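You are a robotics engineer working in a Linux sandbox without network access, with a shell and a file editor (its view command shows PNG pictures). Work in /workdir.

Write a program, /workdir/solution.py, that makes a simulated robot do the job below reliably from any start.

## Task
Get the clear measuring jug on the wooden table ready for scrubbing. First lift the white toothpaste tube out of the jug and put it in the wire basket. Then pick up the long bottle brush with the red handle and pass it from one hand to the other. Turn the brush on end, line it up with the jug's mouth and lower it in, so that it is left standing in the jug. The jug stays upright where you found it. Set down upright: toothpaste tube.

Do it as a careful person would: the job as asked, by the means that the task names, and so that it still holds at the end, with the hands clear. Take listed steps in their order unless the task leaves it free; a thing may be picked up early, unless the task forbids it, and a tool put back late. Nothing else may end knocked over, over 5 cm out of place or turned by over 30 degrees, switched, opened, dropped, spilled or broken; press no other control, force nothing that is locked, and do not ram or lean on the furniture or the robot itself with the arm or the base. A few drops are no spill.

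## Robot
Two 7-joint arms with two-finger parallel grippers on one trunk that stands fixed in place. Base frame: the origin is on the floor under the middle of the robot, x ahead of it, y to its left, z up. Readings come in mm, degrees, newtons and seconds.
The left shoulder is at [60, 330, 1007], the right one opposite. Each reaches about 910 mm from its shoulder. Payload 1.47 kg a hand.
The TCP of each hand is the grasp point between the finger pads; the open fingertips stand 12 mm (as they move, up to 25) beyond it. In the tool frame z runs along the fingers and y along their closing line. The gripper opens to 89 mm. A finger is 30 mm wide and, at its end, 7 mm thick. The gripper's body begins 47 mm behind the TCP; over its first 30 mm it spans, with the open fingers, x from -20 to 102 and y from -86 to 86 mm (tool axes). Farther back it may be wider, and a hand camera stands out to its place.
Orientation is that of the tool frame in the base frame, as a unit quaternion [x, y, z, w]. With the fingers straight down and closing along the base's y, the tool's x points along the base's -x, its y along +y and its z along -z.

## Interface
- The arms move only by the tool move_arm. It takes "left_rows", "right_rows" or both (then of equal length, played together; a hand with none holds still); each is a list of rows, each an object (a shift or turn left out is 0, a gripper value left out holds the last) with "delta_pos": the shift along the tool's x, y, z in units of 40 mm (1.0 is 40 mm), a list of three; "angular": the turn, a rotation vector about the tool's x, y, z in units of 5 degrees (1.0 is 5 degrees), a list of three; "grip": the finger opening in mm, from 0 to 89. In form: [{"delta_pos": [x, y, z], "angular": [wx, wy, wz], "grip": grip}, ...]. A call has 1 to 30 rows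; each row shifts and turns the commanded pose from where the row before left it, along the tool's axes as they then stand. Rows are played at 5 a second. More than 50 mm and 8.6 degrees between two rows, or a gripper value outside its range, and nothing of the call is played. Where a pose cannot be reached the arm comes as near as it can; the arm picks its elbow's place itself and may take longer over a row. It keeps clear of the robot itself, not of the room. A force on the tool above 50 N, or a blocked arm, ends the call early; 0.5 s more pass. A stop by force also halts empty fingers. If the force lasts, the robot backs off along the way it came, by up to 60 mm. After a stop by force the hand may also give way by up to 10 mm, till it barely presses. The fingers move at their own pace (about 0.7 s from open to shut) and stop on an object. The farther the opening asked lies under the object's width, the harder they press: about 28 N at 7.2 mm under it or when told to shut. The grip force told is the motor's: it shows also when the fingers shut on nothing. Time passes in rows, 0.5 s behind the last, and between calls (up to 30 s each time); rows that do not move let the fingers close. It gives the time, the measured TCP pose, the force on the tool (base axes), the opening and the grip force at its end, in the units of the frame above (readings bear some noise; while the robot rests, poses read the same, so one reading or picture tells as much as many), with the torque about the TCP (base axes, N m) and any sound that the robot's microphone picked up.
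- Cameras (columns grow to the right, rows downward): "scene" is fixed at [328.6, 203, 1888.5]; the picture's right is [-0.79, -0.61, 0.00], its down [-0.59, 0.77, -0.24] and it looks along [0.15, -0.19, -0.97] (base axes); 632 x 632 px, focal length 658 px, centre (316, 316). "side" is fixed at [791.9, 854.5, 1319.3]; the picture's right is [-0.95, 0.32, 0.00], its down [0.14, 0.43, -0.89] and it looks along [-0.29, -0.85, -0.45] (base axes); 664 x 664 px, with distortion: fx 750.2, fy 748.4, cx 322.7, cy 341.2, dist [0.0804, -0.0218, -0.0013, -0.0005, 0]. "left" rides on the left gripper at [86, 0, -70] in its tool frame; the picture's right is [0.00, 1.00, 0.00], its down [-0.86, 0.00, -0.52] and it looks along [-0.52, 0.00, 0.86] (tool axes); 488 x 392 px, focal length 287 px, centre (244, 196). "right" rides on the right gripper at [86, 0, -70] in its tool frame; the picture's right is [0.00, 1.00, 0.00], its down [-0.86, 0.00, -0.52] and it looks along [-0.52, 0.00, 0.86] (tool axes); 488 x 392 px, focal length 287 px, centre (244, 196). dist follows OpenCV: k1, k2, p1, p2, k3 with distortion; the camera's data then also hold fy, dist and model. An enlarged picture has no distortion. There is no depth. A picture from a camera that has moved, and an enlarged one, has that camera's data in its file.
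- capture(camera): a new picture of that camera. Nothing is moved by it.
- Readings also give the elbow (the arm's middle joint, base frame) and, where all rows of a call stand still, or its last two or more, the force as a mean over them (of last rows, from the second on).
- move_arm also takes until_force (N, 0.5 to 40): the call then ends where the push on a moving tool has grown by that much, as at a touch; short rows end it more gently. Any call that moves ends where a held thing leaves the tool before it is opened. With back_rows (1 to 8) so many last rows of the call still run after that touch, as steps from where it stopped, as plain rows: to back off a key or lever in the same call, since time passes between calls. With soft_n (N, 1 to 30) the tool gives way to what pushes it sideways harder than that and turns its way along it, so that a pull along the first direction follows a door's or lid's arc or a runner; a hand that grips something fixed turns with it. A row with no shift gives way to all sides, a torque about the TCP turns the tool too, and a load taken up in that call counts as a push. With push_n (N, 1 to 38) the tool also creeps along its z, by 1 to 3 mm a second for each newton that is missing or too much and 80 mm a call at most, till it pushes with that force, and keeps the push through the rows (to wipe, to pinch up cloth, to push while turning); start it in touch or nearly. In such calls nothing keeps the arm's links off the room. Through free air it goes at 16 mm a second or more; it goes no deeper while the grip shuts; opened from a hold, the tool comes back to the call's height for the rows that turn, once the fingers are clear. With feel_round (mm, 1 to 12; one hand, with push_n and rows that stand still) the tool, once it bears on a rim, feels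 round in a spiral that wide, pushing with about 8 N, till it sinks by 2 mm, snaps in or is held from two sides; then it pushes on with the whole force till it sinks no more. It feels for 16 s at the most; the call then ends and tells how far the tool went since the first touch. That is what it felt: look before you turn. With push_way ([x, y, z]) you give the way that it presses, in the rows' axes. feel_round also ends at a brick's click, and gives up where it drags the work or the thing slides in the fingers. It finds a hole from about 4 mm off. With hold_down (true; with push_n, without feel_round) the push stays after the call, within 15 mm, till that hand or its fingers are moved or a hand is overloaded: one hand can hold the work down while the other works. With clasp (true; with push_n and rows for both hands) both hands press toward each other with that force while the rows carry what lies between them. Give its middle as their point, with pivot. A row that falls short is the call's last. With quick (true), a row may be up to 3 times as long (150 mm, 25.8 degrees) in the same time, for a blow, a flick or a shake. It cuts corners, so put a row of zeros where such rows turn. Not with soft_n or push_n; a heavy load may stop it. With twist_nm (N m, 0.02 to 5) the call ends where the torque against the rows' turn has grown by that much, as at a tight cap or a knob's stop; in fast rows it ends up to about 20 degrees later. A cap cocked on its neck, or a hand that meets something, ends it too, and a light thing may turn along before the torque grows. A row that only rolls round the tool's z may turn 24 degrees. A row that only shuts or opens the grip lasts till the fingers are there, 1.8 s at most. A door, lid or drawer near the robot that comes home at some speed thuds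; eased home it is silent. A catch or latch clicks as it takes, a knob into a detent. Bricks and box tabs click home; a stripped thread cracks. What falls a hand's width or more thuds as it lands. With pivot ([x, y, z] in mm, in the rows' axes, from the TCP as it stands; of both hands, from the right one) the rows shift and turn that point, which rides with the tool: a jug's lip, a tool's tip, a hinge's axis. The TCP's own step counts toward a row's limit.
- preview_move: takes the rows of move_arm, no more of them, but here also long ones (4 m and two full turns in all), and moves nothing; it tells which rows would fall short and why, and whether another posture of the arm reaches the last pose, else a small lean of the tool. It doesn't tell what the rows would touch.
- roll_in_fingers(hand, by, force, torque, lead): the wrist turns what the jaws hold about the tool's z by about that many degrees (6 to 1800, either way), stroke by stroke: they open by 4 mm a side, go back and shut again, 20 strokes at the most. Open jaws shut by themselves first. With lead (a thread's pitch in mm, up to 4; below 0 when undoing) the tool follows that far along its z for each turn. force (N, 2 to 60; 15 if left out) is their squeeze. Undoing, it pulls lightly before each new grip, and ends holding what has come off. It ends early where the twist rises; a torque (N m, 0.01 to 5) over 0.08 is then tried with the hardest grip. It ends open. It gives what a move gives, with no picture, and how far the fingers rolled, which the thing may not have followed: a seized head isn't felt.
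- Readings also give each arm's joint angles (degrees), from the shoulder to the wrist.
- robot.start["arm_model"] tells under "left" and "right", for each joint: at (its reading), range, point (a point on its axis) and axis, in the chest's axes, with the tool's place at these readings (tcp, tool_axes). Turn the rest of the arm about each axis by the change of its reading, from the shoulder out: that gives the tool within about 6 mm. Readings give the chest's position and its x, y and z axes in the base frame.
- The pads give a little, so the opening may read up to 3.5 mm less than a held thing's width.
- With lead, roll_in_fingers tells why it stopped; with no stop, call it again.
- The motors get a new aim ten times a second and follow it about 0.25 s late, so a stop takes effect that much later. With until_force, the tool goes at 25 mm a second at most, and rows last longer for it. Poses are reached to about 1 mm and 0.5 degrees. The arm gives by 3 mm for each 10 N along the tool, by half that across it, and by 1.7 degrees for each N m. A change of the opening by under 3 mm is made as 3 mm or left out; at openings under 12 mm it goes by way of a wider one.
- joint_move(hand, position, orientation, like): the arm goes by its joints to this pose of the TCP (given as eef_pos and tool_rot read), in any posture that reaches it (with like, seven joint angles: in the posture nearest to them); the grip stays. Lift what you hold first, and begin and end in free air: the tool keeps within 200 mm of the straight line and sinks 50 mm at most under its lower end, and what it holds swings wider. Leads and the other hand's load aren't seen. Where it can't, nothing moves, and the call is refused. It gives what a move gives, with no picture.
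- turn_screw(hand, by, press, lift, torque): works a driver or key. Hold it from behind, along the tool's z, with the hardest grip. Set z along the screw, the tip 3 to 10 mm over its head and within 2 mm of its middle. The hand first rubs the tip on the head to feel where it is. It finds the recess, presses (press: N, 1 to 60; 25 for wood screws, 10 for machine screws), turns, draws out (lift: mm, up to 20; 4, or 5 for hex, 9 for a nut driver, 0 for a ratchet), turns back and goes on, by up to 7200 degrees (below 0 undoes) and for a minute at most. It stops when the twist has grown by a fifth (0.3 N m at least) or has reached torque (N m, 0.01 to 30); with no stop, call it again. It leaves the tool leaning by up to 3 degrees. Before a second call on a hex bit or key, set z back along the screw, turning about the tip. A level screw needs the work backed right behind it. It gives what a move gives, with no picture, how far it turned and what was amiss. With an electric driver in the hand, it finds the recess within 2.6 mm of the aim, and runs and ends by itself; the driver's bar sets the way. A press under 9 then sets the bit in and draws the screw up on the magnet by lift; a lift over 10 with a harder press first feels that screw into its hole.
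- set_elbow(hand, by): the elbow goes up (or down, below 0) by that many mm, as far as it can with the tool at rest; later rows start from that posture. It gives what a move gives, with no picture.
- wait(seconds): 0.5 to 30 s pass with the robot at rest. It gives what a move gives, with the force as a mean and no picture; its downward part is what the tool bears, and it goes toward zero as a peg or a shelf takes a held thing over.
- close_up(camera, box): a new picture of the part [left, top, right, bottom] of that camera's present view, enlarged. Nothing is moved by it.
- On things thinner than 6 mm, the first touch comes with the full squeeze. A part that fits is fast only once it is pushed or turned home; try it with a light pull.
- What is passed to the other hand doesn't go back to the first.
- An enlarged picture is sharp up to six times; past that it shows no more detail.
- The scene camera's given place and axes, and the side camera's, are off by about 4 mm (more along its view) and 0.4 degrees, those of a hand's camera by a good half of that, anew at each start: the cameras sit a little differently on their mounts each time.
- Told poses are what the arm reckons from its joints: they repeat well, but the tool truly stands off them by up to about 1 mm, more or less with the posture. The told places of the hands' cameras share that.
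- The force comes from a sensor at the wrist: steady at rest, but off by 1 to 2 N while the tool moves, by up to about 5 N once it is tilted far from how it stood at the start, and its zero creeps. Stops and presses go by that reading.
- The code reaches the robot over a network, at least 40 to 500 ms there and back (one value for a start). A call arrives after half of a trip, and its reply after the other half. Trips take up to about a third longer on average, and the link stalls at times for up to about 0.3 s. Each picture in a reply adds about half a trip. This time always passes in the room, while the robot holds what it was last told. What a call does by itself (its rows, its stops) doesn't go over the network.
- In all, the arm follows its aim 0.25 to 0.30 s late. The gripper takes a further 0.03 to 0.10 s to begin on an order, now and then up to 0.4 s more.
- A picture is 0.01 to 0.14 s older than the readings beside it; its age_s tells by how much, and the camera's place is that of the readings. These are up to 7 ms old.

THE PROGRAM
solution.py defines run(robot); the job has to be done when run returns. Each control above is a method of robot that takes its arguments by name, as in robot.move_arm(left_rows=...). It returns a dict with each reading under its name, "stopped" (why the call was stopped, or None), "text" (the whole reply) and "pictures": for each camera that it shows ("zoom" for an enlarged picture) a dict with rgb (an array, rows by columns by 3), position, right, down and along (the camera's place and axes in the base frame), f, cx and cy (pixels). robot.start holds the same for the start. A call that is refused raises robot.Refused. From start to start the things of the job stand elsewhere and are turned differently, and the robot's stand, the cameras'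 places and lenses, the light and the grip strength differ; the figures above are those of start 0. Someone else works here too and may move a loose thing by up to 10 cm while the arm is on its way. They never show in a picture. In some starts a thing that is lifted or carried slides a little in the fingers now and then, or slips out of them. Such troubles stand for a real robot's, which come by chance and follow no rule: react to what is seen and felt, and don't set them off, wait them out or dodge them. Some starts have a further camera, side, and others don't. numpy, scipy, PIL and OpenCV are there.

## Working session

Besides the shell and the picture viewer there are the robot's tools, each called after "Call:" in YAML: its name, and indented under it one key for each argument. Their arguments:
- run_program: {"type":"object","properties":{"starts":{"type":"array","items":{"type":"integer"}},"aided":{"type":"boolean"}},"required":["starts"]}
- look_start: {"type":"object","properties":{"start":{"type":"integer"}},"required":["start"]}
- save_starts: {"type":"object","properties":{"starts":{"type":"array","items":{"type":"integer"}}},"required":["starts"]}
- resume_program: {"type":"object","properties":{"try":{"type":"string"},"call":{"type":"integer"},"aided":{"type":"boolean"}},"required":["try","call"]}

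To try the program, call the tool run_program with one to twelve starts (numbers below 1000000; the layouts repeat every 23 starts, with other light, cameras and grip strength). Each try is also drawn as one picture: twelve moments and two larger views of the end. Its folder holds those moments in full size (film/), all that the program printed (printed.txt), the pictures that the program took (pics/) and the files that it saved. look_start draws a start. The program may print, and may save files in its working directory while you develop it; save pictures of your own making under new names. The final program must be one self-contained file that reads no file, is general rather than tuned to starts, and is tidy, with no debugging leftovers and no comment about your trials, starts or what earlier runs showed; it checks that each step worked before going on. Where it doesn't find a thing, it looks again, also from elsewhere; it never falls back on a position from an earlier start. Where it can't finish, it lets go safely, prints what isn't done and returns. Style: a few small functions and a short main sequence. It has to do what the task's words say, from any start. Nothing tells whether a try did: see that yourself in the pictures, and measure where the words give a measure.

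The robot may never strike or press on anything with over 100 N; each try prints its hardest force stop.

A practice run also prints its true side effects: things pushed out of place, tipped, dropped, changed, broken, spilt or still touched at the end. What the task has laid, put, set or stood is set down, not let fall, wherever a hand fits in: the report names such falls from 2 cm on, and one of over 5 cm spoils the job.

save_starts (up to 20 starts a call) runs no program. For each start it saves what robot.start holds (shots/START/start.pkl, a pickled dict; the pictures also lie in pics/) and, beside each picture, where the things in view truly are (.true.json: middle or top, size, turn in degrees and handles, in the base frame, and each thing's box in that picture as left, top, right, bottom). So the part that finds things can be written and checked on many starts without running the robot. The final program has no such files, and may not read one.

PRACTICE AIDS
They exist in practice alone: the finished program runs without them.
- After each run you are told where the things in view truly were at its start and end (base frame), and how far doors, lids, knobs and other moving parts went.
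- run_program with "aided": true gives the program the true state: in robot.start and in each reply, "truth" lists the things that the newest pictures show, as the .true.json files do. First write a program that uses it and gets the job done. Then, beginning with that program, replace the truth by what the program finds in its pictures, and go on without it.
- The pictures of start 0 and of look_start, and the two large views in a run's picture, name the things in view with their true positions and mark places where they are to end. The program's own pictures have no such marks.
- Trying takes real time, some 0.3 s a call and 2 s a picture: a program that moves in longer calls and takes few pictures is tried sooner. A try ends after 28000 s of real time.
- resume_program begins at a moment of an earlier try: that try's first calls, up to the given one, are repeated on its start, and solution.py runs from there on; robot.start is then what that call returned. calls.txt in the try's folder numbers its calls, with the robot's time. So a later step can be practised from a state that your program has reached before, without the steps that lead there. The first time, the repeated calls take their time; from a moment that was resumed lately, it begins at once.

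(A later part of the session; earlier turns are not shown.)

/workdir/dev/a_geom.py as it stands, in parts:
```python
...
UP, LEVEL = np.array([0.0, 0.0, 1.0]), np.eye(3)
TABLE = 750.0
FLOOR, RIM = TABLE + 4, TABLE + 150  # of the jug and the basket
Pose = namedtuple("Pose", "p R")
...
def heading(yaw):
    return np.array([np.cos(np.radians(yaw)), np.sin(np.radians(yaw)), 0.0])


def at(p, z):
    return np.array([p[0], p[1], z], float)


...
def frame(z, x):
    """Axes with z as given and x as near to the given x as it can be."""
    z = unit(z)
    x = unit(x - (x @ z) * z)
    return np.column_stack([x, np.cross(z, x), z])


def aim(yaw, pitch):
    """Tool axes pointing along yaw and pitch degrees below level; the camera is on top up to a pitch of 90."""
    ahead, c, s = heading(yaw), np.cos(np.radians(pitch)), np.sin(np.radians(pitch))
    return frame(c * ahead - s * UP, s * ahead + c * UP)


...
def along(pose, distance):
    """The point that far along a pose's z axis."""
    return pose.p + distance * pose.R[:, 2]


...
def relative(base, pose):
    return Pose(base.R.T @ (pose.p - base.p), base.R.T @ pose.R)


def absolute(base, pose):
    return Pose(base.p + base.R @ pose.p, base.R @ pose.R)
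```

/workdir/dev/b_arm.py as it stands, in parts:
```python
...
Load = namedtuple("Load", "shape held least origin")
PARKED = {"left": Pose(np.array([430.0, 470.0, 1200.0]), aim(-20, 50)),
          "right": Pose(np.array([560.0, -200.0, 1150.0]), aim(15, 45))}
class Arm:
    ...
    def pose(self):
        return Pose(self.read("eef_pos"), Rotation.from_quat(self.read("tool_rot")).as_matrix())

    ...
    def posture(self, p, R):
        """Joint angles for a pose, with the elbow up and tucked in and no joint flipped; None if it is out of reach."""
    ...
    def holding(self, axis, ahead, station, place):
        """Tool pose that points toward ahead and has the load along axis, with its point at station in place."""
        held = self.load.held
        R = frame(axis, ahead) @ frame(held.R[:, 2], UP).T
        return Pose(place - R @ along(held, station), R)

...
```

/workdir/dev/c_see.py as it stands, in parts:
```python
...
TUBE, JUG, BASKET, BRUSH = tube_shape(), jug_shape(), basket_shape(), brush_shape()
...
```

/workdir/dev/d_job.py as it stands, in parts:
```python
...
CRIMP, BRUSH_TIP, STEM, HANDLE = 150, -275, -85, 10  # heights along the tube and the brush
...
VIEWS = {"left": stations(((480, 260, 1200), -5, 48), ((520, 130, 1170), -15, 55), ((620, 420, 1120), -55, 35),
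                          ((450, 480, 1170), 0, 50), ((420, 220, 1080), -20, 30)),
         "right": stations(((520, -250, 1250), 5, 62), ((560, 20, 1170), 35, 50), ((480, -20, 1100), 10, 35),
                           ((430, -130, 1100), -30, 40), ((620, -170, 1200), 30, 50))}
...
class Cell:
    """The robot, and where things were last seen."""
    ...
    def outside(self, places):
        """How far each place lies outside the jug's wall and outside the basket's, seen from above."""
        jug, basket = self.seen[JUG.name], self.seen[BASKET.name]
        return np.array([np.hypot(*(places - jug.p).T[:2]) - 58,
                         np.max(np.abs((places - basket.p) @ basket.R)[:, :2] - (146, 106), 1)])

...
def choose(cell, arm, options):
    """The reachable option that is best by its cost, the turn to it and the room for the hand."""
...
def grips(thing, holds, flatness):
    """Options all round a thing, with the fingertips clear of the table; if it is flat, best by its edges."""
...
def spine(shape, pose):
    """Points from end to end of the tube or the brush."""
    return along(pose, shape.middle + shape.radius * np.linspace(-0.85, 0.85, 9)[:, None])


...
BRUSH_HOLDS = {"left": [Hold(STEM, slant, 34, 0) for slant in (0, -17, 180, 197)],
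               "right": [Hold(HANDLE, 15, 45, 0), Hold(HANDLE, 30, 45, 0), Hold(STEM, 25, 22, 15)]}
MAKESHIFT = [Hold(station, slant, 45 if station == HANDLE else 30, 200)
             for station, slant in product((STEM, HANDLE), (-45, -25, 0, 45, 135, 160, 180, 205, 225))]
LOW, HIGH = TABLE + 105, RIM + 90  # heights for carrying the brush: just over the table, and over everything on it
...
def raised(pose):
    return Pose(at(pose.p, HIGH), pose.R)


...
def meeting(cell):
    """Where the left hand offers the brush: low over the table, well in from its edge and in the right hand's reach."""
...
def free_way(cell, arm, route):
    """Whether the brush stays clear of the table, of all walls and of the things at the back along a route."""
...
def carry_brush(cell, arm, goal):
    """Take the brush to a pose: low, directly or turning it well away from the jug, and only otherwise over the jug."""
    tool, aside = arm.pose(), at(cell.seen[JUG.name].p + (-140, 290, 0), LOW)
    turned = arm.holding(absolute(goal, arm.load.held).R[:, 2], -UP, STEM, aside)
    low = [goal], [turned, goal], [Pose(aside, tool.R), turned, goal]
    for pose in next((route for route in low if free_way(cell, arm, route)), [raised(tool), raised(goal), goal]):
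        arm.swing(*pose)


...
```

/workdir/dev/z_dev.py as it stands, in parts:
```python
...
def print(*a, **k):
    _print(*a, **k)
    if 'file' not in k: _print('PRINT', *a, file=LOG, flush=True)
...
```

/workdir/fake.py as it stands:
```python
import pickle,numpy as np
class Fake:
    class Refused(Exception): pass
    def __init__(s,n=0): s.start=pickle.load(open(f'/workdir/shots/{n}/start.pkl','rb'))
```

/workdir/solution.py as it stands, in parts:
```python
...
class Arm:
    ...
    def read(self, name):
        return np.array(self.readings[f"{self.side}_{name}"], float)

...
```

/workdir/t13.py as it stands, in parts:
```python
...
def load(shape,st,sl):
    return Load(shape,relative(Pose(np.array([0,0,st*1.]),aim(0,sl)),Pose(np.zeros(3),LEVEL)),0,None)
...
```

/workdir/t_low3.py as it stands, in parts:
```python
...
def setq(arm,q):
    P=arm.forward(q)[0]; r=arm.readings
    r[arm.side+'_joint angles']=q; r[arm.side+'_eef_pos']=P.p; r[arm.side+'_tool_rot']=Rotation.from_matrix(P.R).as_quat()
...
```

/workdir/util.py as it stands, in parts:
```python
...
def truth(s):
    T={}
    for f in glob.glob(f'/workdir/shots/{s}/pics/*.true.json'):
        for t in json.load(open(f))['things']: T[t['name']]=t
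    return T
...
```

View /workdir/runs/041_start229/film.png

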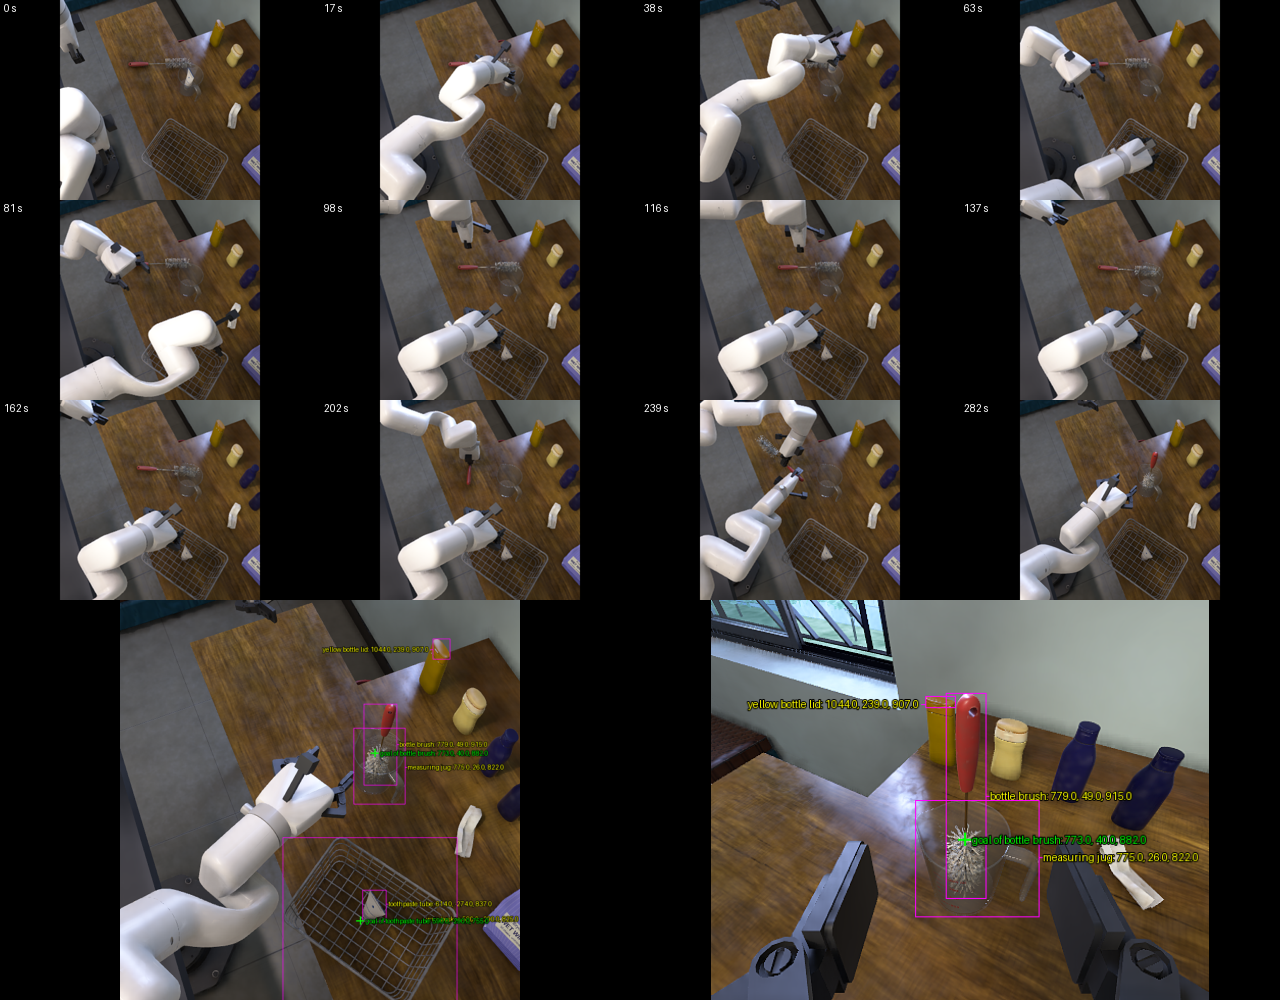

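```bash
cd /workdir && for s in 224 225 226 227 228 229 230 231 232 233 234 243; do echo "== $s"; cat runs/041_start$s/printed.txt; done; cat t_low3.py; cat build.sh
```

```text
== 224
move_tube: the toothpaste tube slipped out of the right hand
move_brush: the brush slipped out of the left hand
Done.
== 225
move_brush: the brush was not seen where it had been
Done.
== 226
move_tube: the toothpaste tube slipped out of the right hand
Done.
== 227
Done.
== 228
Done.
== 229
move_brush: the brush was not seen where it had been
move_brush: the brush slipped out of the left hand
move_brush: the brush slipped out of the left hand
move_brush: the left hand cannot reach [620. 327. 990.]
Done.
== 230
Done.
== 231
move_brush: the brush was not seen where it had been
Done.
== 232
Done.
== 233
move_tube: the toothpaste tube slipped out of the right hand
move_brush: the brush was not seen where it had been
Done.
== 234
move_tube: the toothpaste tube slipped out of the right hand
move_tube: the toothpaste tube slipped out of the right hand
move_tube: stopped in row 7 (right hand): the held thing left the tool; the commanded pose is now the measured one
move_tube: the toothpaste tube slipped out of the right hand
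move_tube: stopped (right hand): the held thing left the tool; the commanded pose is now the measured one
move_tube: the toothpaste tube was not seen where it had been
Done.
== 243
move_tube: the toothpaste tube slipped out of the right hand
move_brush: the brush slipped out of the left hand
move_brush: the brush was not seen where it had been
Done.
import sys,time
import solution as S
from solution import *
from fake import Fake
from util import truth
from multiprocessing import Pool
np.set_printoptions(precision=0,suppress=True,linewidth=200)
def setq(arm,q):
    P=arm.forward(q)[0]; r=arm.readings
    r[arm.side+'_joint angles']=q; r[arm.side+'_eef_pos']=P.p; r[arm.side+'_tool_rot']=Rotation.from_matrix(P.R).as_quat()
def one(a):
    s,k=a; rg=np.random.default_rng(s*100+k)
    T=truth(s); cell=Cell(Fake(s)); L,R=cell.left,cell.right
    t=T['measuring jug']; cell.seen[JUG.name]=Pose(at(np.array(t['centre'])-15*heading(t['yaw']),750),LEVEL)
    t=T['basket']; cell.seen[BASKET.name]=Pose(at(t['top'],750),frame(UP,heading(t['yaw'])))
    b=T['bottle brush']; h=np.array(b['handles'][0]); d=h-np.array(b['centre']); yaw=np.degrees(np.arctan2(d[1],d[0]))
    while True:
        dy=rg.uniform(-30,30) if k else 0; sh=rg.uniform(-80,80,3)*(k>0)
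        br=Pose(at(h+sh,TABLE+12),frame(UP,heading(yaw+180+dy))@aim(180,4.5))
        if not k or (cell.outside(spine(BRUSH,br)).min()>30 and along(br,STEM)[0]>cell.seen[JUG.name].p[0]-300): break
    setq(R,R.posture(*PARKED['right'])); setq(L,L.posture(*VIEWS['left'][0]))
    o=choose(cell,L,grips(br,BRUSH_HOLDS['left']+MAKESHIFT,lambda s:0))
    if o.cost>=200: return a,'makeshift'
    L.load=Load(BRUSH,relative(o.pose,br),0,None)
    setq(L,L.posture(at(o.pose.p,LOW),o.pose.R))
    t0=time.time()
    try: m=meeting(cell)
    except Trouble as e: return a,str(e)
    B=absolute(m,L.load.held); legs=[]; L.swing=lambda p,R: legs.append(p); carry_brush(cell,L,m)
    g=receiving(B); qa=R.read('joint angles'); q=q0=R.posture(*backed(g,110)); d3=999
    for w in np.linspace(qa,q0,30):
        c,r=hand(R.forward(w)[0],55); d3=min(d3,(cell.clearance(c)-r).min(),(c[:,2]-r).min()-TABLE)
    def drift(q,P):
        for _ in range(4):
            f=lambda q:np.r_[R.forward(q)[0].p-P.p,250*Rotation.from_matrix(R.forward(q)[0].R@P.R.T).as_rotvec()]
            e=f(q); J=np.array([(f(q+0.01*d)-e)/0.01 for d in np.eye(7)]).T; q=q-np.linalg.pinv(J)@e
        return q
    for d in np.linspace(110,0,12): q=drift(q,backed(g,d))
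    q1=q
    for z in np.linspace(g.p[2],HIGH,12): q=drift(q,Pose(at(g.p,z),g.R))
    return a,'%s'%('HIGH' if legs[0][2]>RIM else 'low%d'%len(legs)),(along(B,STEM)-cell.seen[JUG.name].p)[:2],'%.0f'%np.degrees(np.arctan2(B.R[1,2],B.R[0,2])),'room %.0f %.0f'%(d3,room_for(cell,g,-g.R[:,2],55)),'Lq4 %.0f'%L.posture(*m)[3],q0,q1,q[[3,4]]
if __name__=='__main__':
    K=int(sys.argv[1])
    with Pool(2) as p: res=p.map(one,[(s,k) for k in range(K) for s in range(23)])
    for r in res:
        if r[0][1]==0: print(*r)
    import collections; print(collections.Counter(r[1] for r in res))
#!/bin/bash
# build.sh [dev|final] [extra dev file]
cd /workdir
cat dev/a_geom.py dev/b_arm.py dev/c_see.py dev/d_job.py > solution.py
[ "$1" != final ] && cat dev/z_dev.py >> solution.py
[ -n "$2" ] && cat "$2" >> solution.py
python3 -c "import solution" 
```

```bash
cd /workdir && cat > t_high.py <<'EOF'
import sys
from t_low3 import *
def one(a):
    s,k=a; rg=np.random.default_rng(s*100+k)
    T=truth(s); cell=Cell(Fake(s)); L,R=cell.left,cell.right
    t=T['measuring jug']; cell.seen[JUG.name]=Pose(at(np.array(t['centre'])-15*heading(t['yaw']),750),LEVEL)
    t=T['basket']; cell.seen[BASKET.name]=Pose(at(t['top'],750),frame(UP,heading(t['yaw'])))
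    b=T['bottle brush']; h=np.array(b['handles'][0]); d=h-np.array(b['centre']); yaw=np.degrees(np.arctan2(d[1],d[0]))
    while True:
        dy=rg.uniform(-30,30) if k else 0; sh=rg.uniform(-80,80,3)*(k>0)
        br=Pose(at(h+sh,TABLE+12),frame(UP,heading(yaw+180+dy))@aim(180,4.5))
        if not k or (cell.outside(spine(BRUSH,br)).min()>30 and along(br,STEM)[0]>cell.seen[JUG.name].p[0]-300): break
    setq(R,R.posture(*PARKED['right'])); setq(L,L.posture(*VIEWS['left'][0]))
    o=choose(cell,L,grips(br,BRUSH_HOLDS['left']+MAKESHIFT,lambda s:0))
    if o.cost>=200: return a,None
    L.load=Load(BRUSH,relative(o.pose,br),0,None)
    setq(L,L.posture(at(o.pose.p,LOW),o.pose.R))
    m=meeting(cell); tool=L.pose()
    B=absolute(m,L.load.held)
    turned=L.holding(B.R[:,2],-UP,STEM,at(cell.seen[JUG.name].p+(-140,290,0),LOW))
    up=L.holding(B.R[:,2],-UP,STEM,along(B,STEM))
    legs=[]; L.swing=lambda p,R: legs.append(p); carry_brush(cell,L,m)
    ok=lambda P:int(L.posture(*P) is not None)
    return a,(int(legs[0][2]>RIM),ok(raised(tool)),ok(raised(m)),ok(raised(up)),ok(raised(turned)),int(free_way(cell,L,[raised(tool),raised(turned),turned,m])),int(free_way(cell,L,[raised(tool),raised(up),m]))),cell.seen[JUG.name].p[:2]
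if __name__=='__main__':
    with Pool(2) as p: res=p.map(one,[(s,k) for k in range(int(sys.argv[1])) for s in range(23)])
    import collections
    print('high?, raised(tool), raised(goal), raised(upright), raised(turned), free via turned, free via upright')
    for k,v in collections.Counter(r[1] for r in res).items(): print(k,v)
    for r in res:
        if r[1] and r[1][0]: print(r)
EOF
time python3 t_high.py 6
```

```text
high?, raised(tool), raised(goal), raised(upright), raised(turned), free via turned, free via upright
(0, 1, 1, 1, 1, 1, 1) 94
(0, 1, 0, 1, 1, 1, 1) 33
(1, 1, 1, 1, 1, 1, 1) 2
(1, 1, 1, 1, 1, 0, 0) 8
(0, 1, 1, 1, 1, 0, 0) 1
((6, 1), (1, 1, 1, 1, 1, 1, 1), array([730., 108.]))
((7, 1), (1, 1, 1, 1, 1, 0, 0), array([730., 130.]))
((9, 1), (1, 1, 1, 1, 1, 0, 0), array([780.,  71.]))
((13, 1), (1, 1, 1, 1, 1, 0, 0), array([730., 185.]))
((6, 2), (1, 1, 1, 1, 1, 0, 0), array([730., 108.]))
((2, 3), (1, 1, 1, 1, 1, 0, 0), array([730., 119.]))
((13, 3), (1, 1, 1, 1, 1, 0, 0), array([730., 185.]))
((1, 5), (1, 1, 1, 1, 1, 0, 0), array([680.,  -5.]))
((6, 5), (1, 1, 1, 1, 1, 1, 1), array([730., 108.]))
((13, 5), (1, 1, 1, 1, 1, 0, 0), array([730., 185.]))
real	1m56.714s
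user	3m42.862s
sys	0m0.176s
```

```bash
cd /workdir && grep -n "raised(tool), raised(goal), goal" dev/d_job.py && sed -i 's/\[raised(tool), raised(goal), goal\]/[raised(tool), raised(turned), goal]/' dev/d_job.py && ./build.sh final && diff solution.py old/solution_041.py; awk 'length>120' solution.py
python3 - <<'EOF'
import re
s=open('/workdir/t_high.py').read()
s=s.replace("    return a,(int(legs[0][2]>RIM),ok(raised(tool)),ok(raised(m)),ok(raised(up)),ok(raised(turned)),int(free_way(cell,L,[raised(tool),raised(turned),turned,m])),int(free_way(cell,L,[raised(tool),raised(up),m]))),cell.seen[JUG.name].p[:2]",
"    r=ok(raised(tool)); setq(L,L.posture(*raised(tool)))\n    return a,(int(legs[0][2]>RIM),r,int(free_way(cell,L,[raised(turned),m]))),cell.seen[JUG.name].p[:2]")
s=s.replace("high?, raised(tool), raised(goal), raised(upright), raised(turned), free via turned, free via upright","high?, raised(tool), free from there")
open('/workdir/t_high2.py','w').write(s)
EOF
time python3 t_high2.py 6
```

```text
400:    for pose in next((route for route in low if free_way(cell, arm, route)), [raised(tool), raised(goal), goal]):
826c826
<     for pose in next((route for route in low if free_way(cell, arm, route)), [raised(tool), raised(turned), goal]):
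---
>     for pose in next((route for route in low if free_way(cell, arm, route)), [raised(tool), raised(goal), goal]):
high?, raised(tool), free from there
(0, 1, 1) 128
(1, 1, 1) 9
(1, 1, 0) 1
((6, 1), (1, 1, 1), array([730., 108.]))
((7, 1), (1, 1, 1), array([730., 130.]))
((9, 1), (1, 1, 1), array([780.,  71.]))
((13, 1), (1, 1, 1), array([730., 185.]))
((6, 2), (1, 1, 1), array([730., 108.]))
((2, 3), (1, 1, 1), array([730., 119.]))
((13, 3), (1, 1, 1), array([730., 185.]))
((1, 5), (1, 1, 0), array([680.,  -5.]))
((6, 5), (1, 1, 1), array([730., 108.]))
((13, 5), (1, 1, 1), array([730., 185.]))
real	1m15.814s
user	2m25.306s
sys	0m0.220s
```

```bash
cd /workdir && cp solution.py old/solution_042.py
```

```text
(no output)
```

Call:
run_program:
  starts: [235,236,237,238,239,240,241,242,244,245,246,247]

```text
start 235: the program ran to its end; ended at 206 s after 123 calls; force stops 0; side effects: none; picture: runs/042_start235/film.png
truly, at the start (base frame, mm): toothpaste tube middle [780.0, 96.0, 836.0], turned -90.0 degrees; basket top [595.0, -286.0, 755.0], turned 64.0 degrees; bottle brush middle [608.0, 226.0, 782.0], turned 174.0 degrees; measuring jug middle [780.0, 81.0, 822.0], turned -90.0 degrees
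truly, at the end (base frame, mm): toothpaste tube middle [625.0, -302.0, 837.0], turned -85.0 degrees; basket top [595.0, -286.0, 755.0], turned 64.0 degrees; bottle brush middle [776.0, 104.0, 915.0], turned -62.0 degrees; measuring jug middle [780.0, 81.0, 822.0], turned -90.0 degrees; wire basket middle [595.0, -286.0, 825.0], turned 64.0 degrees; yellow bottle lid middle [1044.0, 291.0, 907.0], turned to -0.0 degrees (shut 0.0, open 150.0)
truly, parts that move: navy bottle lid turns from 0 (shut) to 150 (open) degrees: -0 at the start, -0 to -0 on the way, -0 at the end; navy bottle lid turns from 0 (shut) to 150 (open) degrees: -0 at the start, -0 to -0 on the way, -0 at the end; cream bottle lid turns from 0 (shut) to 150 (open) degrees: -0 at the start, -0 to -0 on the way, -0 at the end; yellow bottle lid turns from 0 (shut) to 150 (open) degrees: -0 at the start, -0 to -0 on the way, -0 at the end; navy bottle lid turns from 0 (shut) to 150 (open) degrees: -0 at the start, -0 to -0 on the way, -0 at the end
move_tube: the toothpaste tube slipped out of the right hand
Done.

start 236: the program ran to its end; ended at 153 s after 93 calls; force stops 0; side effects: none; picture: runs/042_start236/film.png
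truly, at the start (base frame, mm): toothpaste tube middle [730.0, 108.0, 836.0], turned -90.0 degrees; basket top [582.0, -380.0, 755.0], turned 9.0 degrees; bottle brush middle [513.0, 145.0, 782.0], turned 122.0 degrees; measuring jug middle [730.0, 93.0, 822.0], turned -90.0 degrees
truly, at the end (base frame, mm): toothpaste tube middle [647.0, -392.0, 837.0], turned -96.0 degrees; basket top [582.0, -380.0, 755.0], turned 9.0 degrees; bottle brush middle [723.0, 120.0, 915.0], turned -63.0 degrees; measuring jug middle [730.0, 93.0, 822.0], turned -90.0 degrees; yellow bottle lid middle [994.0, 303.0, 907.0], turned to -0.0 degrees (shut 0.0, open 150.0)
truly, parts that move: navy bottle lid turns from 0 (shut) to 150 (open) degrees: -0 at the start, -0 to -0 on the way, -0 at the end; navy bottle lid turns from 0 (shut) to 150 (open) degrees: -0 at the start, -0 to -0 on the way, -0 at the end; cream bottle lid turns from 0 (shut) to 150 (open) degrees: -0 at the start, -0 to -0 on the way, -0 at the end; yellow bottle lid turns from 0 (shut) to 150 (open) degrees: -0 at the start, -0 to -0 on the way, -0 at the end; navy bottle lid turns from 0 (shut) to 150 (open) degrees: -0 at the start, -0 to -0 on the way, -0 at the end
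Done.

start 237: the program ran to its end; ended at 160 s after 94 calls; force stops 0; side effects: none; picture: runs/042_start237/film.png
truly, at the start (base frame, mm): toothpaste tube middle [730.0, 130.0, 836.0], turned -90.0 degrees; basket top [573.0, -114.0, 755.0], turned -178.0 degrees; bottle brush middle [569.0, 223.0, 782.0], turned -99.0 degrees; measuring jug middle [730.0, 115.0, 822.0], turned -90.0 degrees; wire basket middle [573.0, -114.0, 825.0], turned -178.0 degrees
truly, at the end (base frame, mm): toothpaste tube middle [573.0, -114.0, 837.0], turned -66.0 degrees; basket top [573.0, -114.0, 755.0], turned -178.0 degrees; bottle brush middle [725.0, 138.0, 915.0], turned -58.0 degrees; measuring jug middle [730.0, 115.0, 822.0], turned -90.0 degrees; wire basket middle [573.0, -114.0, 825.0], turned -178.0 degrees; yellow bottle lid middle [994.0, 326.0, 907.0], turned to -0.0 degrees (shut 0.0, open 150.0)
truly, parts that move: navy bottle lid turns from 0 (shut) to 150 (open) degrees: -0 at the start, -0 to -0 on the way, -0 at the end; navy bottle lid turns from 0 (shut) to 150 (open) degrees: -0 at the start, -0 to -0 on the way, -0 at the end; yellow bottle lid turns from 0 (shut) to 150 (open) degrees: -0 at the start, -0 to -0 on the way, -0 at the end; cream bottle lid turns from 0 (shut) to 150 (open) degrees: -0 at the start, -0 to -0 on the way, -0 at the end; navy bottle lid turns from 0 (shut) to 150 (open) degrees: -0 at the start, -0 to -0 on the way, -0 at the end
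Done.

start 238: the program ran to its end; ended at 823 s after 469 calls; force stops 0; side effects: toothpaste tube tipped; picture: runs/042_start238/film.png
truly, at the start (base frame, mm): toothpaste tube middle [730.0, 2.0, 836.0], turned -90.0 degrees; basket top [506.0, -266.0, 755.0], turned 94.0 degrees; bottle brush middle [475.0, 255.0, 782.0], turned -100.0 degrees; measuring jug middle [730.0, -13.0, 822.0], turned -90.0 degrees; wire basket middle [506.0, -266.0, 825.0], turned 94.0 degrees
truly, at the end (base frame, mm): toothpaste tube middle [717.0, 294.0, 761.0], turned -54.0 degrees; basket top [506.0, -266.0, 755.0], turned 94.0 degrees; bottle brush middle [466.0, 257.0, 782.0], turned -103.0 degrees; measuring jug middle [730.0, -13.0, 822.0], turned -90.0 degrees; wire basket middle [506.0, -266.0, 825.0], turned 94.0 degrees
truly, parts that move: navy bottle lid turns from 0 (shut) to 150 (open) degrees: -0 at the start, -0 to -0 on the way, -0 at the end; navy bottle lid turns from 0 (shut) to 150 (open) degrees: -0 at the start, -0 to -0 on the way, -0 at the end; yellow bottle lid turns from 0 (shut) to 150 (open) degrees: -0 at the start, -0 to -0 on the way, -0 at the end; cream bottle lid turns from 0 (shut) to 150 (open) degrees: -0 at the start, -0 to -0 on the way, -0 at the end; navy bottle lid turns from 0 (shut) to 150 (open) degrees: -0 at the start, -0 to -0 on the way, -0 at the end
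move_tube: the toothpaste tube slipped out of the right hand
move_tube: the right hand fell short of [ 601.  172. 1092.]
move_tube: the right hand finds no room to take or put the thing as it is
move_tube: the right hand finds no room to take or put the thing as it is
move_tube: the right hand finds no room to take or put the thing as it is
move_tube: the right hand finds no room to take or put the thing as it is
move_tube: the right hand finds no room to take or put the thing as it is
move_tube: the right hand finds no room to take or put the thing as it is
move_tube: the right hand finds no room to take or put the thing as it is
move_tube: the right hand finds no room to take or put the thing as it is
move_tube: the right hand finds no room to take or put the thing as it is
move_tube: the right hand finds no room to take or put the thing as it is
move_tube: the right hand finds no room to take or put the thing as it is
move_tube: the right hand finds no room to take or put the thing as it is
move_tube: the right hand finds no room to take or put the thing as it is
move_tube: the right hand finds no room to take or put the thing as it is
move_tube: the right hand finds no room to take or put the thing as it is
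move_tube: the right hand finds no room to take or put the thing as it is
move_tube: the right hand finds no room to take or put the thing as it is
move_tube: the right hand finds no room to take or put the thing as it is
Not done: the tube is not standing in the basket, and the brush is not in the jug.

start 239: the program ran to its end; ended at 201 s after 134 calls; force stops 0; side effects: none; picture: runs/042_start239/film.png
truly, at the start (base frame, mm): toothpaste tube middle [780.0, 71.0, 836.0], turned -90.0 degrees; basket top [620.0, -336.0, 755.0], turned -107.0 degrees; bottle brush middle [620.0, 190.0, 782.0], turned 89.0 degrees; measuring jug middle [780.0, 56.0, 822.0], turned -90.0 degrees
truly, at the end (base frame, mm): toothpaste tube middle [615.0, -335.0, 837.0], turned -90.0 degrees; basket top [620.0, -336.0, 755.0], turned -107.0 degrees; bottle brush middle [779.0, 85.0, 915.0], turned -118.0 degrees; measuring jug middle [780.0, 56.0, 822.0], turned -90.0 degrees; wire basket middle [620.0, -336.0, 825.0], turned -107.0 degrees; yellow bottle lid middle [1044.0, 266.0, 907.0], turned to -0.0 degrees (shut 0.0, open 150.0)
truly, parts that move: navy bottle lid turns from 0 (shut) to 150 (open) degrees: -0 at the start, -0 to -0 on the way, -0 at the end; navy bottle lid turns from 0 (shut) to 150 (open) degrees: -0 at the start, -0 to -0 on the way, -0 at the end; cream bottle lid turns from 0 (shut) to 150 (open) degrees: -0 at the start, -0 to -0 on the way, -0 at the end; yellow bottle lid turns from 0 (shut) to 150 (open) degrees: -0 at the start, -0 to -0 on the way, -0 at the end; navy bottle lid turns from 0 (shut) to 150 (open) degrees: -0 at the start, -0 to -0 on the way, -0 at the end
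move_brush: the brush was not seen where it had been
move_brush: the brush slipped out of the left hand
Done.

start 240: the program ran to its end; ended at 179 s after 95 calls; force stops 0; side effects: none; picture: runs/042_start240/film.png
truly, at the start (base frame, mm): toothpaste tube middle [730.0, 74.0, 836.0], turned -90.0 degrees; basket top [509.0, -226.0, 755.0], turned 82.0 degrees; bottle brush middle [466.0, 155.0, 782.0], turned -94.0 degrees; measuring jug middle [730.0, 59.0, 822.0], turned -90.0 degrees; wire basket middle [509.0, -226.0, 825.0], turned 82.0 degrees
truly, at the end (base frame, mm): toothpaste tube middle [542.0, -221.0, 837.0], turned -75.0 degrees; basket top [509.0, -226.0, 755.0], turned 82.0 degrees; bottle brush middle [725.0, 83.0, 915.0], turned -64.0 degrees; measuring jug middle [730.0, 59.0, 822.0], turned -90.0 degrees; wire basket middle [509.0, -226.0, 825.0], turned 82.0 degrees; yellow bottle lid middle [994.0, 270.0, 907.0], turned to -0.0 degrees (shut 0.0, open 150.0)
truly, parts that move: navy bottle lid turns from 0 (shut) to 150 (open) degrees: -0 at the start, -0 to -0 on the way, -0 at the end; cream bottle lid turns from 0 (shut) to 150 (open) degrees: -0 at the start, -0 to -0 on the way, -0 at the end; navy bottle lid turns from 0 (shut) to 150 (open) degrees: -0 at the start, -0 to -0 on the way, -0 at the end; navy bottle lid turns from 0 (shut) to 150 (open) degrees: -0 at the start, -0 to -0 on the way, -0 at the end; yellow bottle lid turns from 0 (shut) to 150 (open) degrees: -0 at the start, -0 to -0 on the way, -0 at the end
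Done.

start 241: the program ran to its end; ended at 210 s after 128 calls; force stops 0; side effects: none; picture: runs/042_start241/film.png
truly, at the start (base frame, mm): toothpaste tube middle [730.0, 9.0, 836.0], turned -90.0 degrees; basket top [583.0, -437.0, 755.0], turned 157.0 degrees; bottle brush middle [524.0, 228.0, 782.0], turned 48.0 degrees; measuring jug middle [730.0, -6.0, 822.0], turned -90.0 degrees
truly, at the end (base frame, mm): toothpaste tube middle [582.0, -434.0, 837.0], turned -98.0 degrees; basket top [583.0, -437.0, 755.0], turned 157.0 degrees; bottle brush middle [738.0, 5.0, 915.0], turned 148.0 degrees; measuring jug middle [730.0, -6.0, 822.0], turned -90.0 degrees; yellow bottle lid middle [994.0, 204.0, 907.0], turned to -0.0 degrees (shut 0.0, open 150.0)
truly, parts that move: navy bottle lid turns from 0 (shut) to 150 (open) degrees: -0 at the start, -0 to -0 on the way, -0 at the end; navy bottle lid turns from 0 (shut) to 150 (open) degrees: -0 at the start, -0 to -0 on the way, -0 at the end; cream bottle lid turns from 0 (shut) to 150 (open) degrees: -0 at the start, -0 to -0 on the way, -0 at the end; yellow bottle lid turns from 0 (shut) to 150 (open) degrees: -0 at the start, -0 to -0 on the way, -0 at the end; navy bottle lid turns from 0 (shut) to 150 (open) degrees: -0 at the start, -0 to -0 on the way, -0 at the end
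move_brush: the brush slipped out of the right hand
Done.

start 242: the program ran to its end; ended at 169 s after 97 calls; force stops 0; side effects: none; picture: runs/042_start242/film.png
truly, at the start (base frame, mm): toothpaste tube middle [730.0, 93.0, 836.0], turned -90.0 degrees; basket top [572.0, -363.0, 755.0], turned -38.0 degrees; bottle brush middle [575.0, 143.0, 782.0], turned -88.0 degrees; measuring jug middle [730.0, 78.0, 822.0], turned -90.0 degrees
truly, at the end (base frame, mm): toothpaste tube middle [564.0, -368.0, 837.0], turned -91.0 degrees; basket top [572.0, -363.0, 755.0], turned -38.0 degrees; bottle brush middle [725.0, 98.0, 915.0], turned -59.0 degrees; measuring jug middle [730.0, 78.0, 822.0], turned -90.0 degrees; yellow bottle lid middle [994.0, 289.0, 907.0], turned to -0.0 degrees (shut 0.0, open 150.0)
truly, parts that move: navy bottle lid turns from 0 (shut) to 150 (open) degrees: -0 at the start, -0 to -0 on the way, -0 at the end; navy bottle lid turns from 0 (shut) to 150 (open) degrees: -0 at the start, -0 to -0 on the way, -0 at the end; cream bottle lid turns from 0 (shut) to 150 (open) degrees: -0 at the start, -0 to -0 on the way, -0 at the end; yellow bottle lid turns from 0 (shut) to 150 (open) degrees: -0 at the start, -0 to -0 on the way, -0 at the end; navy bottle lid turns from 0 (shut) to 150 (open) degrees: -0 at the start, -0 to -0 on the way, -0 at the end
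Done.

start 244: the program ran to its end; ended at 151 s after 103 calls; force stops 0; side effects: none; picture: runs/042_start244/film.png
truly, at the start (base frame, mm): toothpaste tube middle [730.0, 93.0, 836.0], turned -90.0 degrees; basket top [653.0, -263.0, 755.0], turned 93.0 degrees; bottle brush middle [560.0, 198.0, 782.0], turned 85.0 degrees; measuring jug middle [730.0, 78.0, 822.0], turned -90.0 degrees; wire basket middle [653.0, -263.0, 825.0], turned 93.0 degrees
truly, at the end (base frame, mm): toothpaste tube middle [621.0, -266.0, 837.0], turned -83.0 degrees; basket top [653.0, -263.0, 755.0], turned 93.0 degrees; bottle brush middle [727.0, 104.0, 915.0], turned -58.0 degrees; measuring jug middle [730.0, 78.0, 822.0], turned -90.0 degrees; wire basket middle [653.0, -263.0, 825.0], turned 93.0 degrees; yellow bottle lid middle [994.0, 289.0, 907.0], turned to -0.0 degrees (shut 0.0, open 150.0)
truly, parts that move: navy bottle lid turns from 0 (shut) to 150 (open) degrees: -0 at the start, -0 to -0 on the way, -0 at the end; navy bottle lid turns from 0 (shut) to 150 (open) degrees: -0 at the start, -0 to -0 on the way, -0 at the end; cream bottle lid turns from 0 (shut) to 150 (open) degrees: -0 at the start, -0 to -0 on the way, -0 at the end; yellow bottle lid turns from 0 (shut) to 150 (open) degrees: -0 at the start, -0 to -0 on the way, -0 at the end; navy bottle lid turns from 0 (shut) to 150 (open) degrees: -0 at the start, -0 to -0 on the way, -0 at the end
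Done.

start 245: the program ran to its end; ended at 165 s after 94 calls; force stops 0; side effects: none; picture: runs/042_start245/film.png
truly, at the start (base frame, mm): toothpaste tube middle [730.0, 58.0, 836.0], turned -90.0 degrees; basket top [551.0, -227.0, 755.0], turned -1.0 degrees; bottle brush middle [683.0, 281.0, 782.0], turned -10.0 degrees; measuring jug middle [730.0, 43.0, 822.0], turned -90.0 degrees
truly, at the end (base frame, mm): toothpaste tube middle [563.0, -216.0, 837.0], turned -78.0 degrees; basket top [551.0, -227.0, 755.0], turned -1.0 degrees; bottle brush middle [729.0, 68.0, 915.0], turned -76.0 degrees; measuring jug middle [730.0, 43.0, 822.0], turned -90.0 degrees; wire basket middle [551.0, -227.0, 825.0], turned -1.0 degrees; yellow bottle lid middle [994.0, 254.0, 907.0], turned to -0.0 degrees (shut 0.0, open 150.0)
truly, parts that move: navy bottle lid turns from 0 (shut) to 150 (open) degrees: -0 at the start, -0 to -0 on the way, -0 at the end; navy bottle lid turns from 0 (shut) to 150 (open) degrees: -0 at the start, -0 to -0 on the way, -0 at the end; cream bottle lid turns from 0 (shut) to 150 (open) degrees: -0 at the start, -0 to -0 on the way, -0 at the end; yellow bottle lid turns from 0 (shut) to 150 (open) degrees: -0 at the start, -0 to -0 on the way, -0 at the end; navy bottle lid turns from 0 (shut) to 150 (open) degrees: -0 at the start, -0 to -0 on the way, -0 at the end
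Done.

start 246: the program ran to its end; ended at 194 s after 109 calls; force stops 0; side effects: none; picture: runs/042_start246/film.png
truly, at the start (base frame, mm): toothpaste tube middle [730.0, 32.0, 836.0], turned -90.0 degrees; basket top [601.0, -350.0, 755.0], turned 179.0 degrees; bottle brush middle [622.0, 354.0, 782.0], turned 81.0 degrees; measuring jug middle [730.0, 17.0, 822.0], turned -90.0 degrees
truly, at the end (base frame, mm): toothpaste tube middle [604.0, -347.0, 837.0], turned -91.0 degrees; basket top [601.0, -350.0, 755.0], turned 179.0 degrees; bottle brush middle [728.0, 38.0, 915.0], turned -48.0 degrees; measuring jug middle [730.0, 17.0, 822.0], turned -90.0 degrees; wire basket middle [601.0, -350.0, 825.0], turned 179.0 degrees; yellow bottle lid middle [994.0, 227.0, 907.0], turned to -0.0 degrees (shut 0.0, open 150.0)
truly, parts that move: navy bottle lid turns from 0 (shut) to 150 (open) degrees: -0 at the start, -0 to -0 on the way, -0 at the end; navy bottle lid turns from 0 (shut) to 150 (open) degrees: -0 at the start, -0 to -0 on the way, -0 at the end; cream bottle lid turns from 0 (shut) to 150 (open) degrees: -0 at the start, -0 to -0 on the way, -0 at the end; yellow bottle lid turns from 0 (shut) to 150 (open) degrees: -0 at the start, -0 to -0 on the way, -0 at the end; navy bottle lid turns from 0 (shut) to 150 (open) degrees: -0 at the start, -0 to -0 on the way, -0 at the end
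move_brush: the brush was not seen where it had been
Done.

start 247: the program ran to its end; ended at 151 s after 99 calls; force stops 0; side effects: none; picture: runs/042_start247/film.png
truly, at the start (base frame, mm): toothpaste tube middle [780.0, -13.0, 836.0], turned -90.0 degrees; basket top [650.0, -402.0, 755.0], turned 8.0 degrees; bottle brush middle [677.0, 269.0, 782.0], turned 27.0 degrees; measuring jug middle [780.0, -28.0, 822.0], turned -90.0 degrees
truly, at the end (base frame, mm): toothpaste tube middle [645.0, -408.0, 837.0], turned -96.0 degrees; basket top [650.0, -402.0, 755.0], turned 8.0 degrees; bottle brush middle [778.0, -5.0, 915.0], turned -69.0 degrees; measuring jug middle [780.0, -28.0, 822.0], turned -90.0 degrees; wire basket middle [650.0, -402.0, 825.0], turned 8.0 degrees; yellow bottle lid middle [1044.0, 182.0, 907.0], turned to -0.0 degrees (shut 0.0, open 150.0)
truly, parts that move: navy bottle lid turns from 0 (shut) to 150 (open) degrees: -0 at the start, -0 to -0 on the way, -0 at the end; navy bottle lid turns from 0 (shut) to 150 (open) degrees: -0 at the start, -0 to -0 on the way, -0 at the end; cream bottle lid turns from 0 (shut) to 150 (open) degrees: -0 at the start, -0 to -0 on the way, -0 at the end; yellow bottle lid turns from 0 (shut) to 150 (open) degrees: -0 at the start, -0 to -0 on the way, -0 at the end; navy bottle lid turns from 0 (shut) to 150 (open) degrees: -0 at the start, -0 to -0 on the way, -0 at the end
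Done.
```

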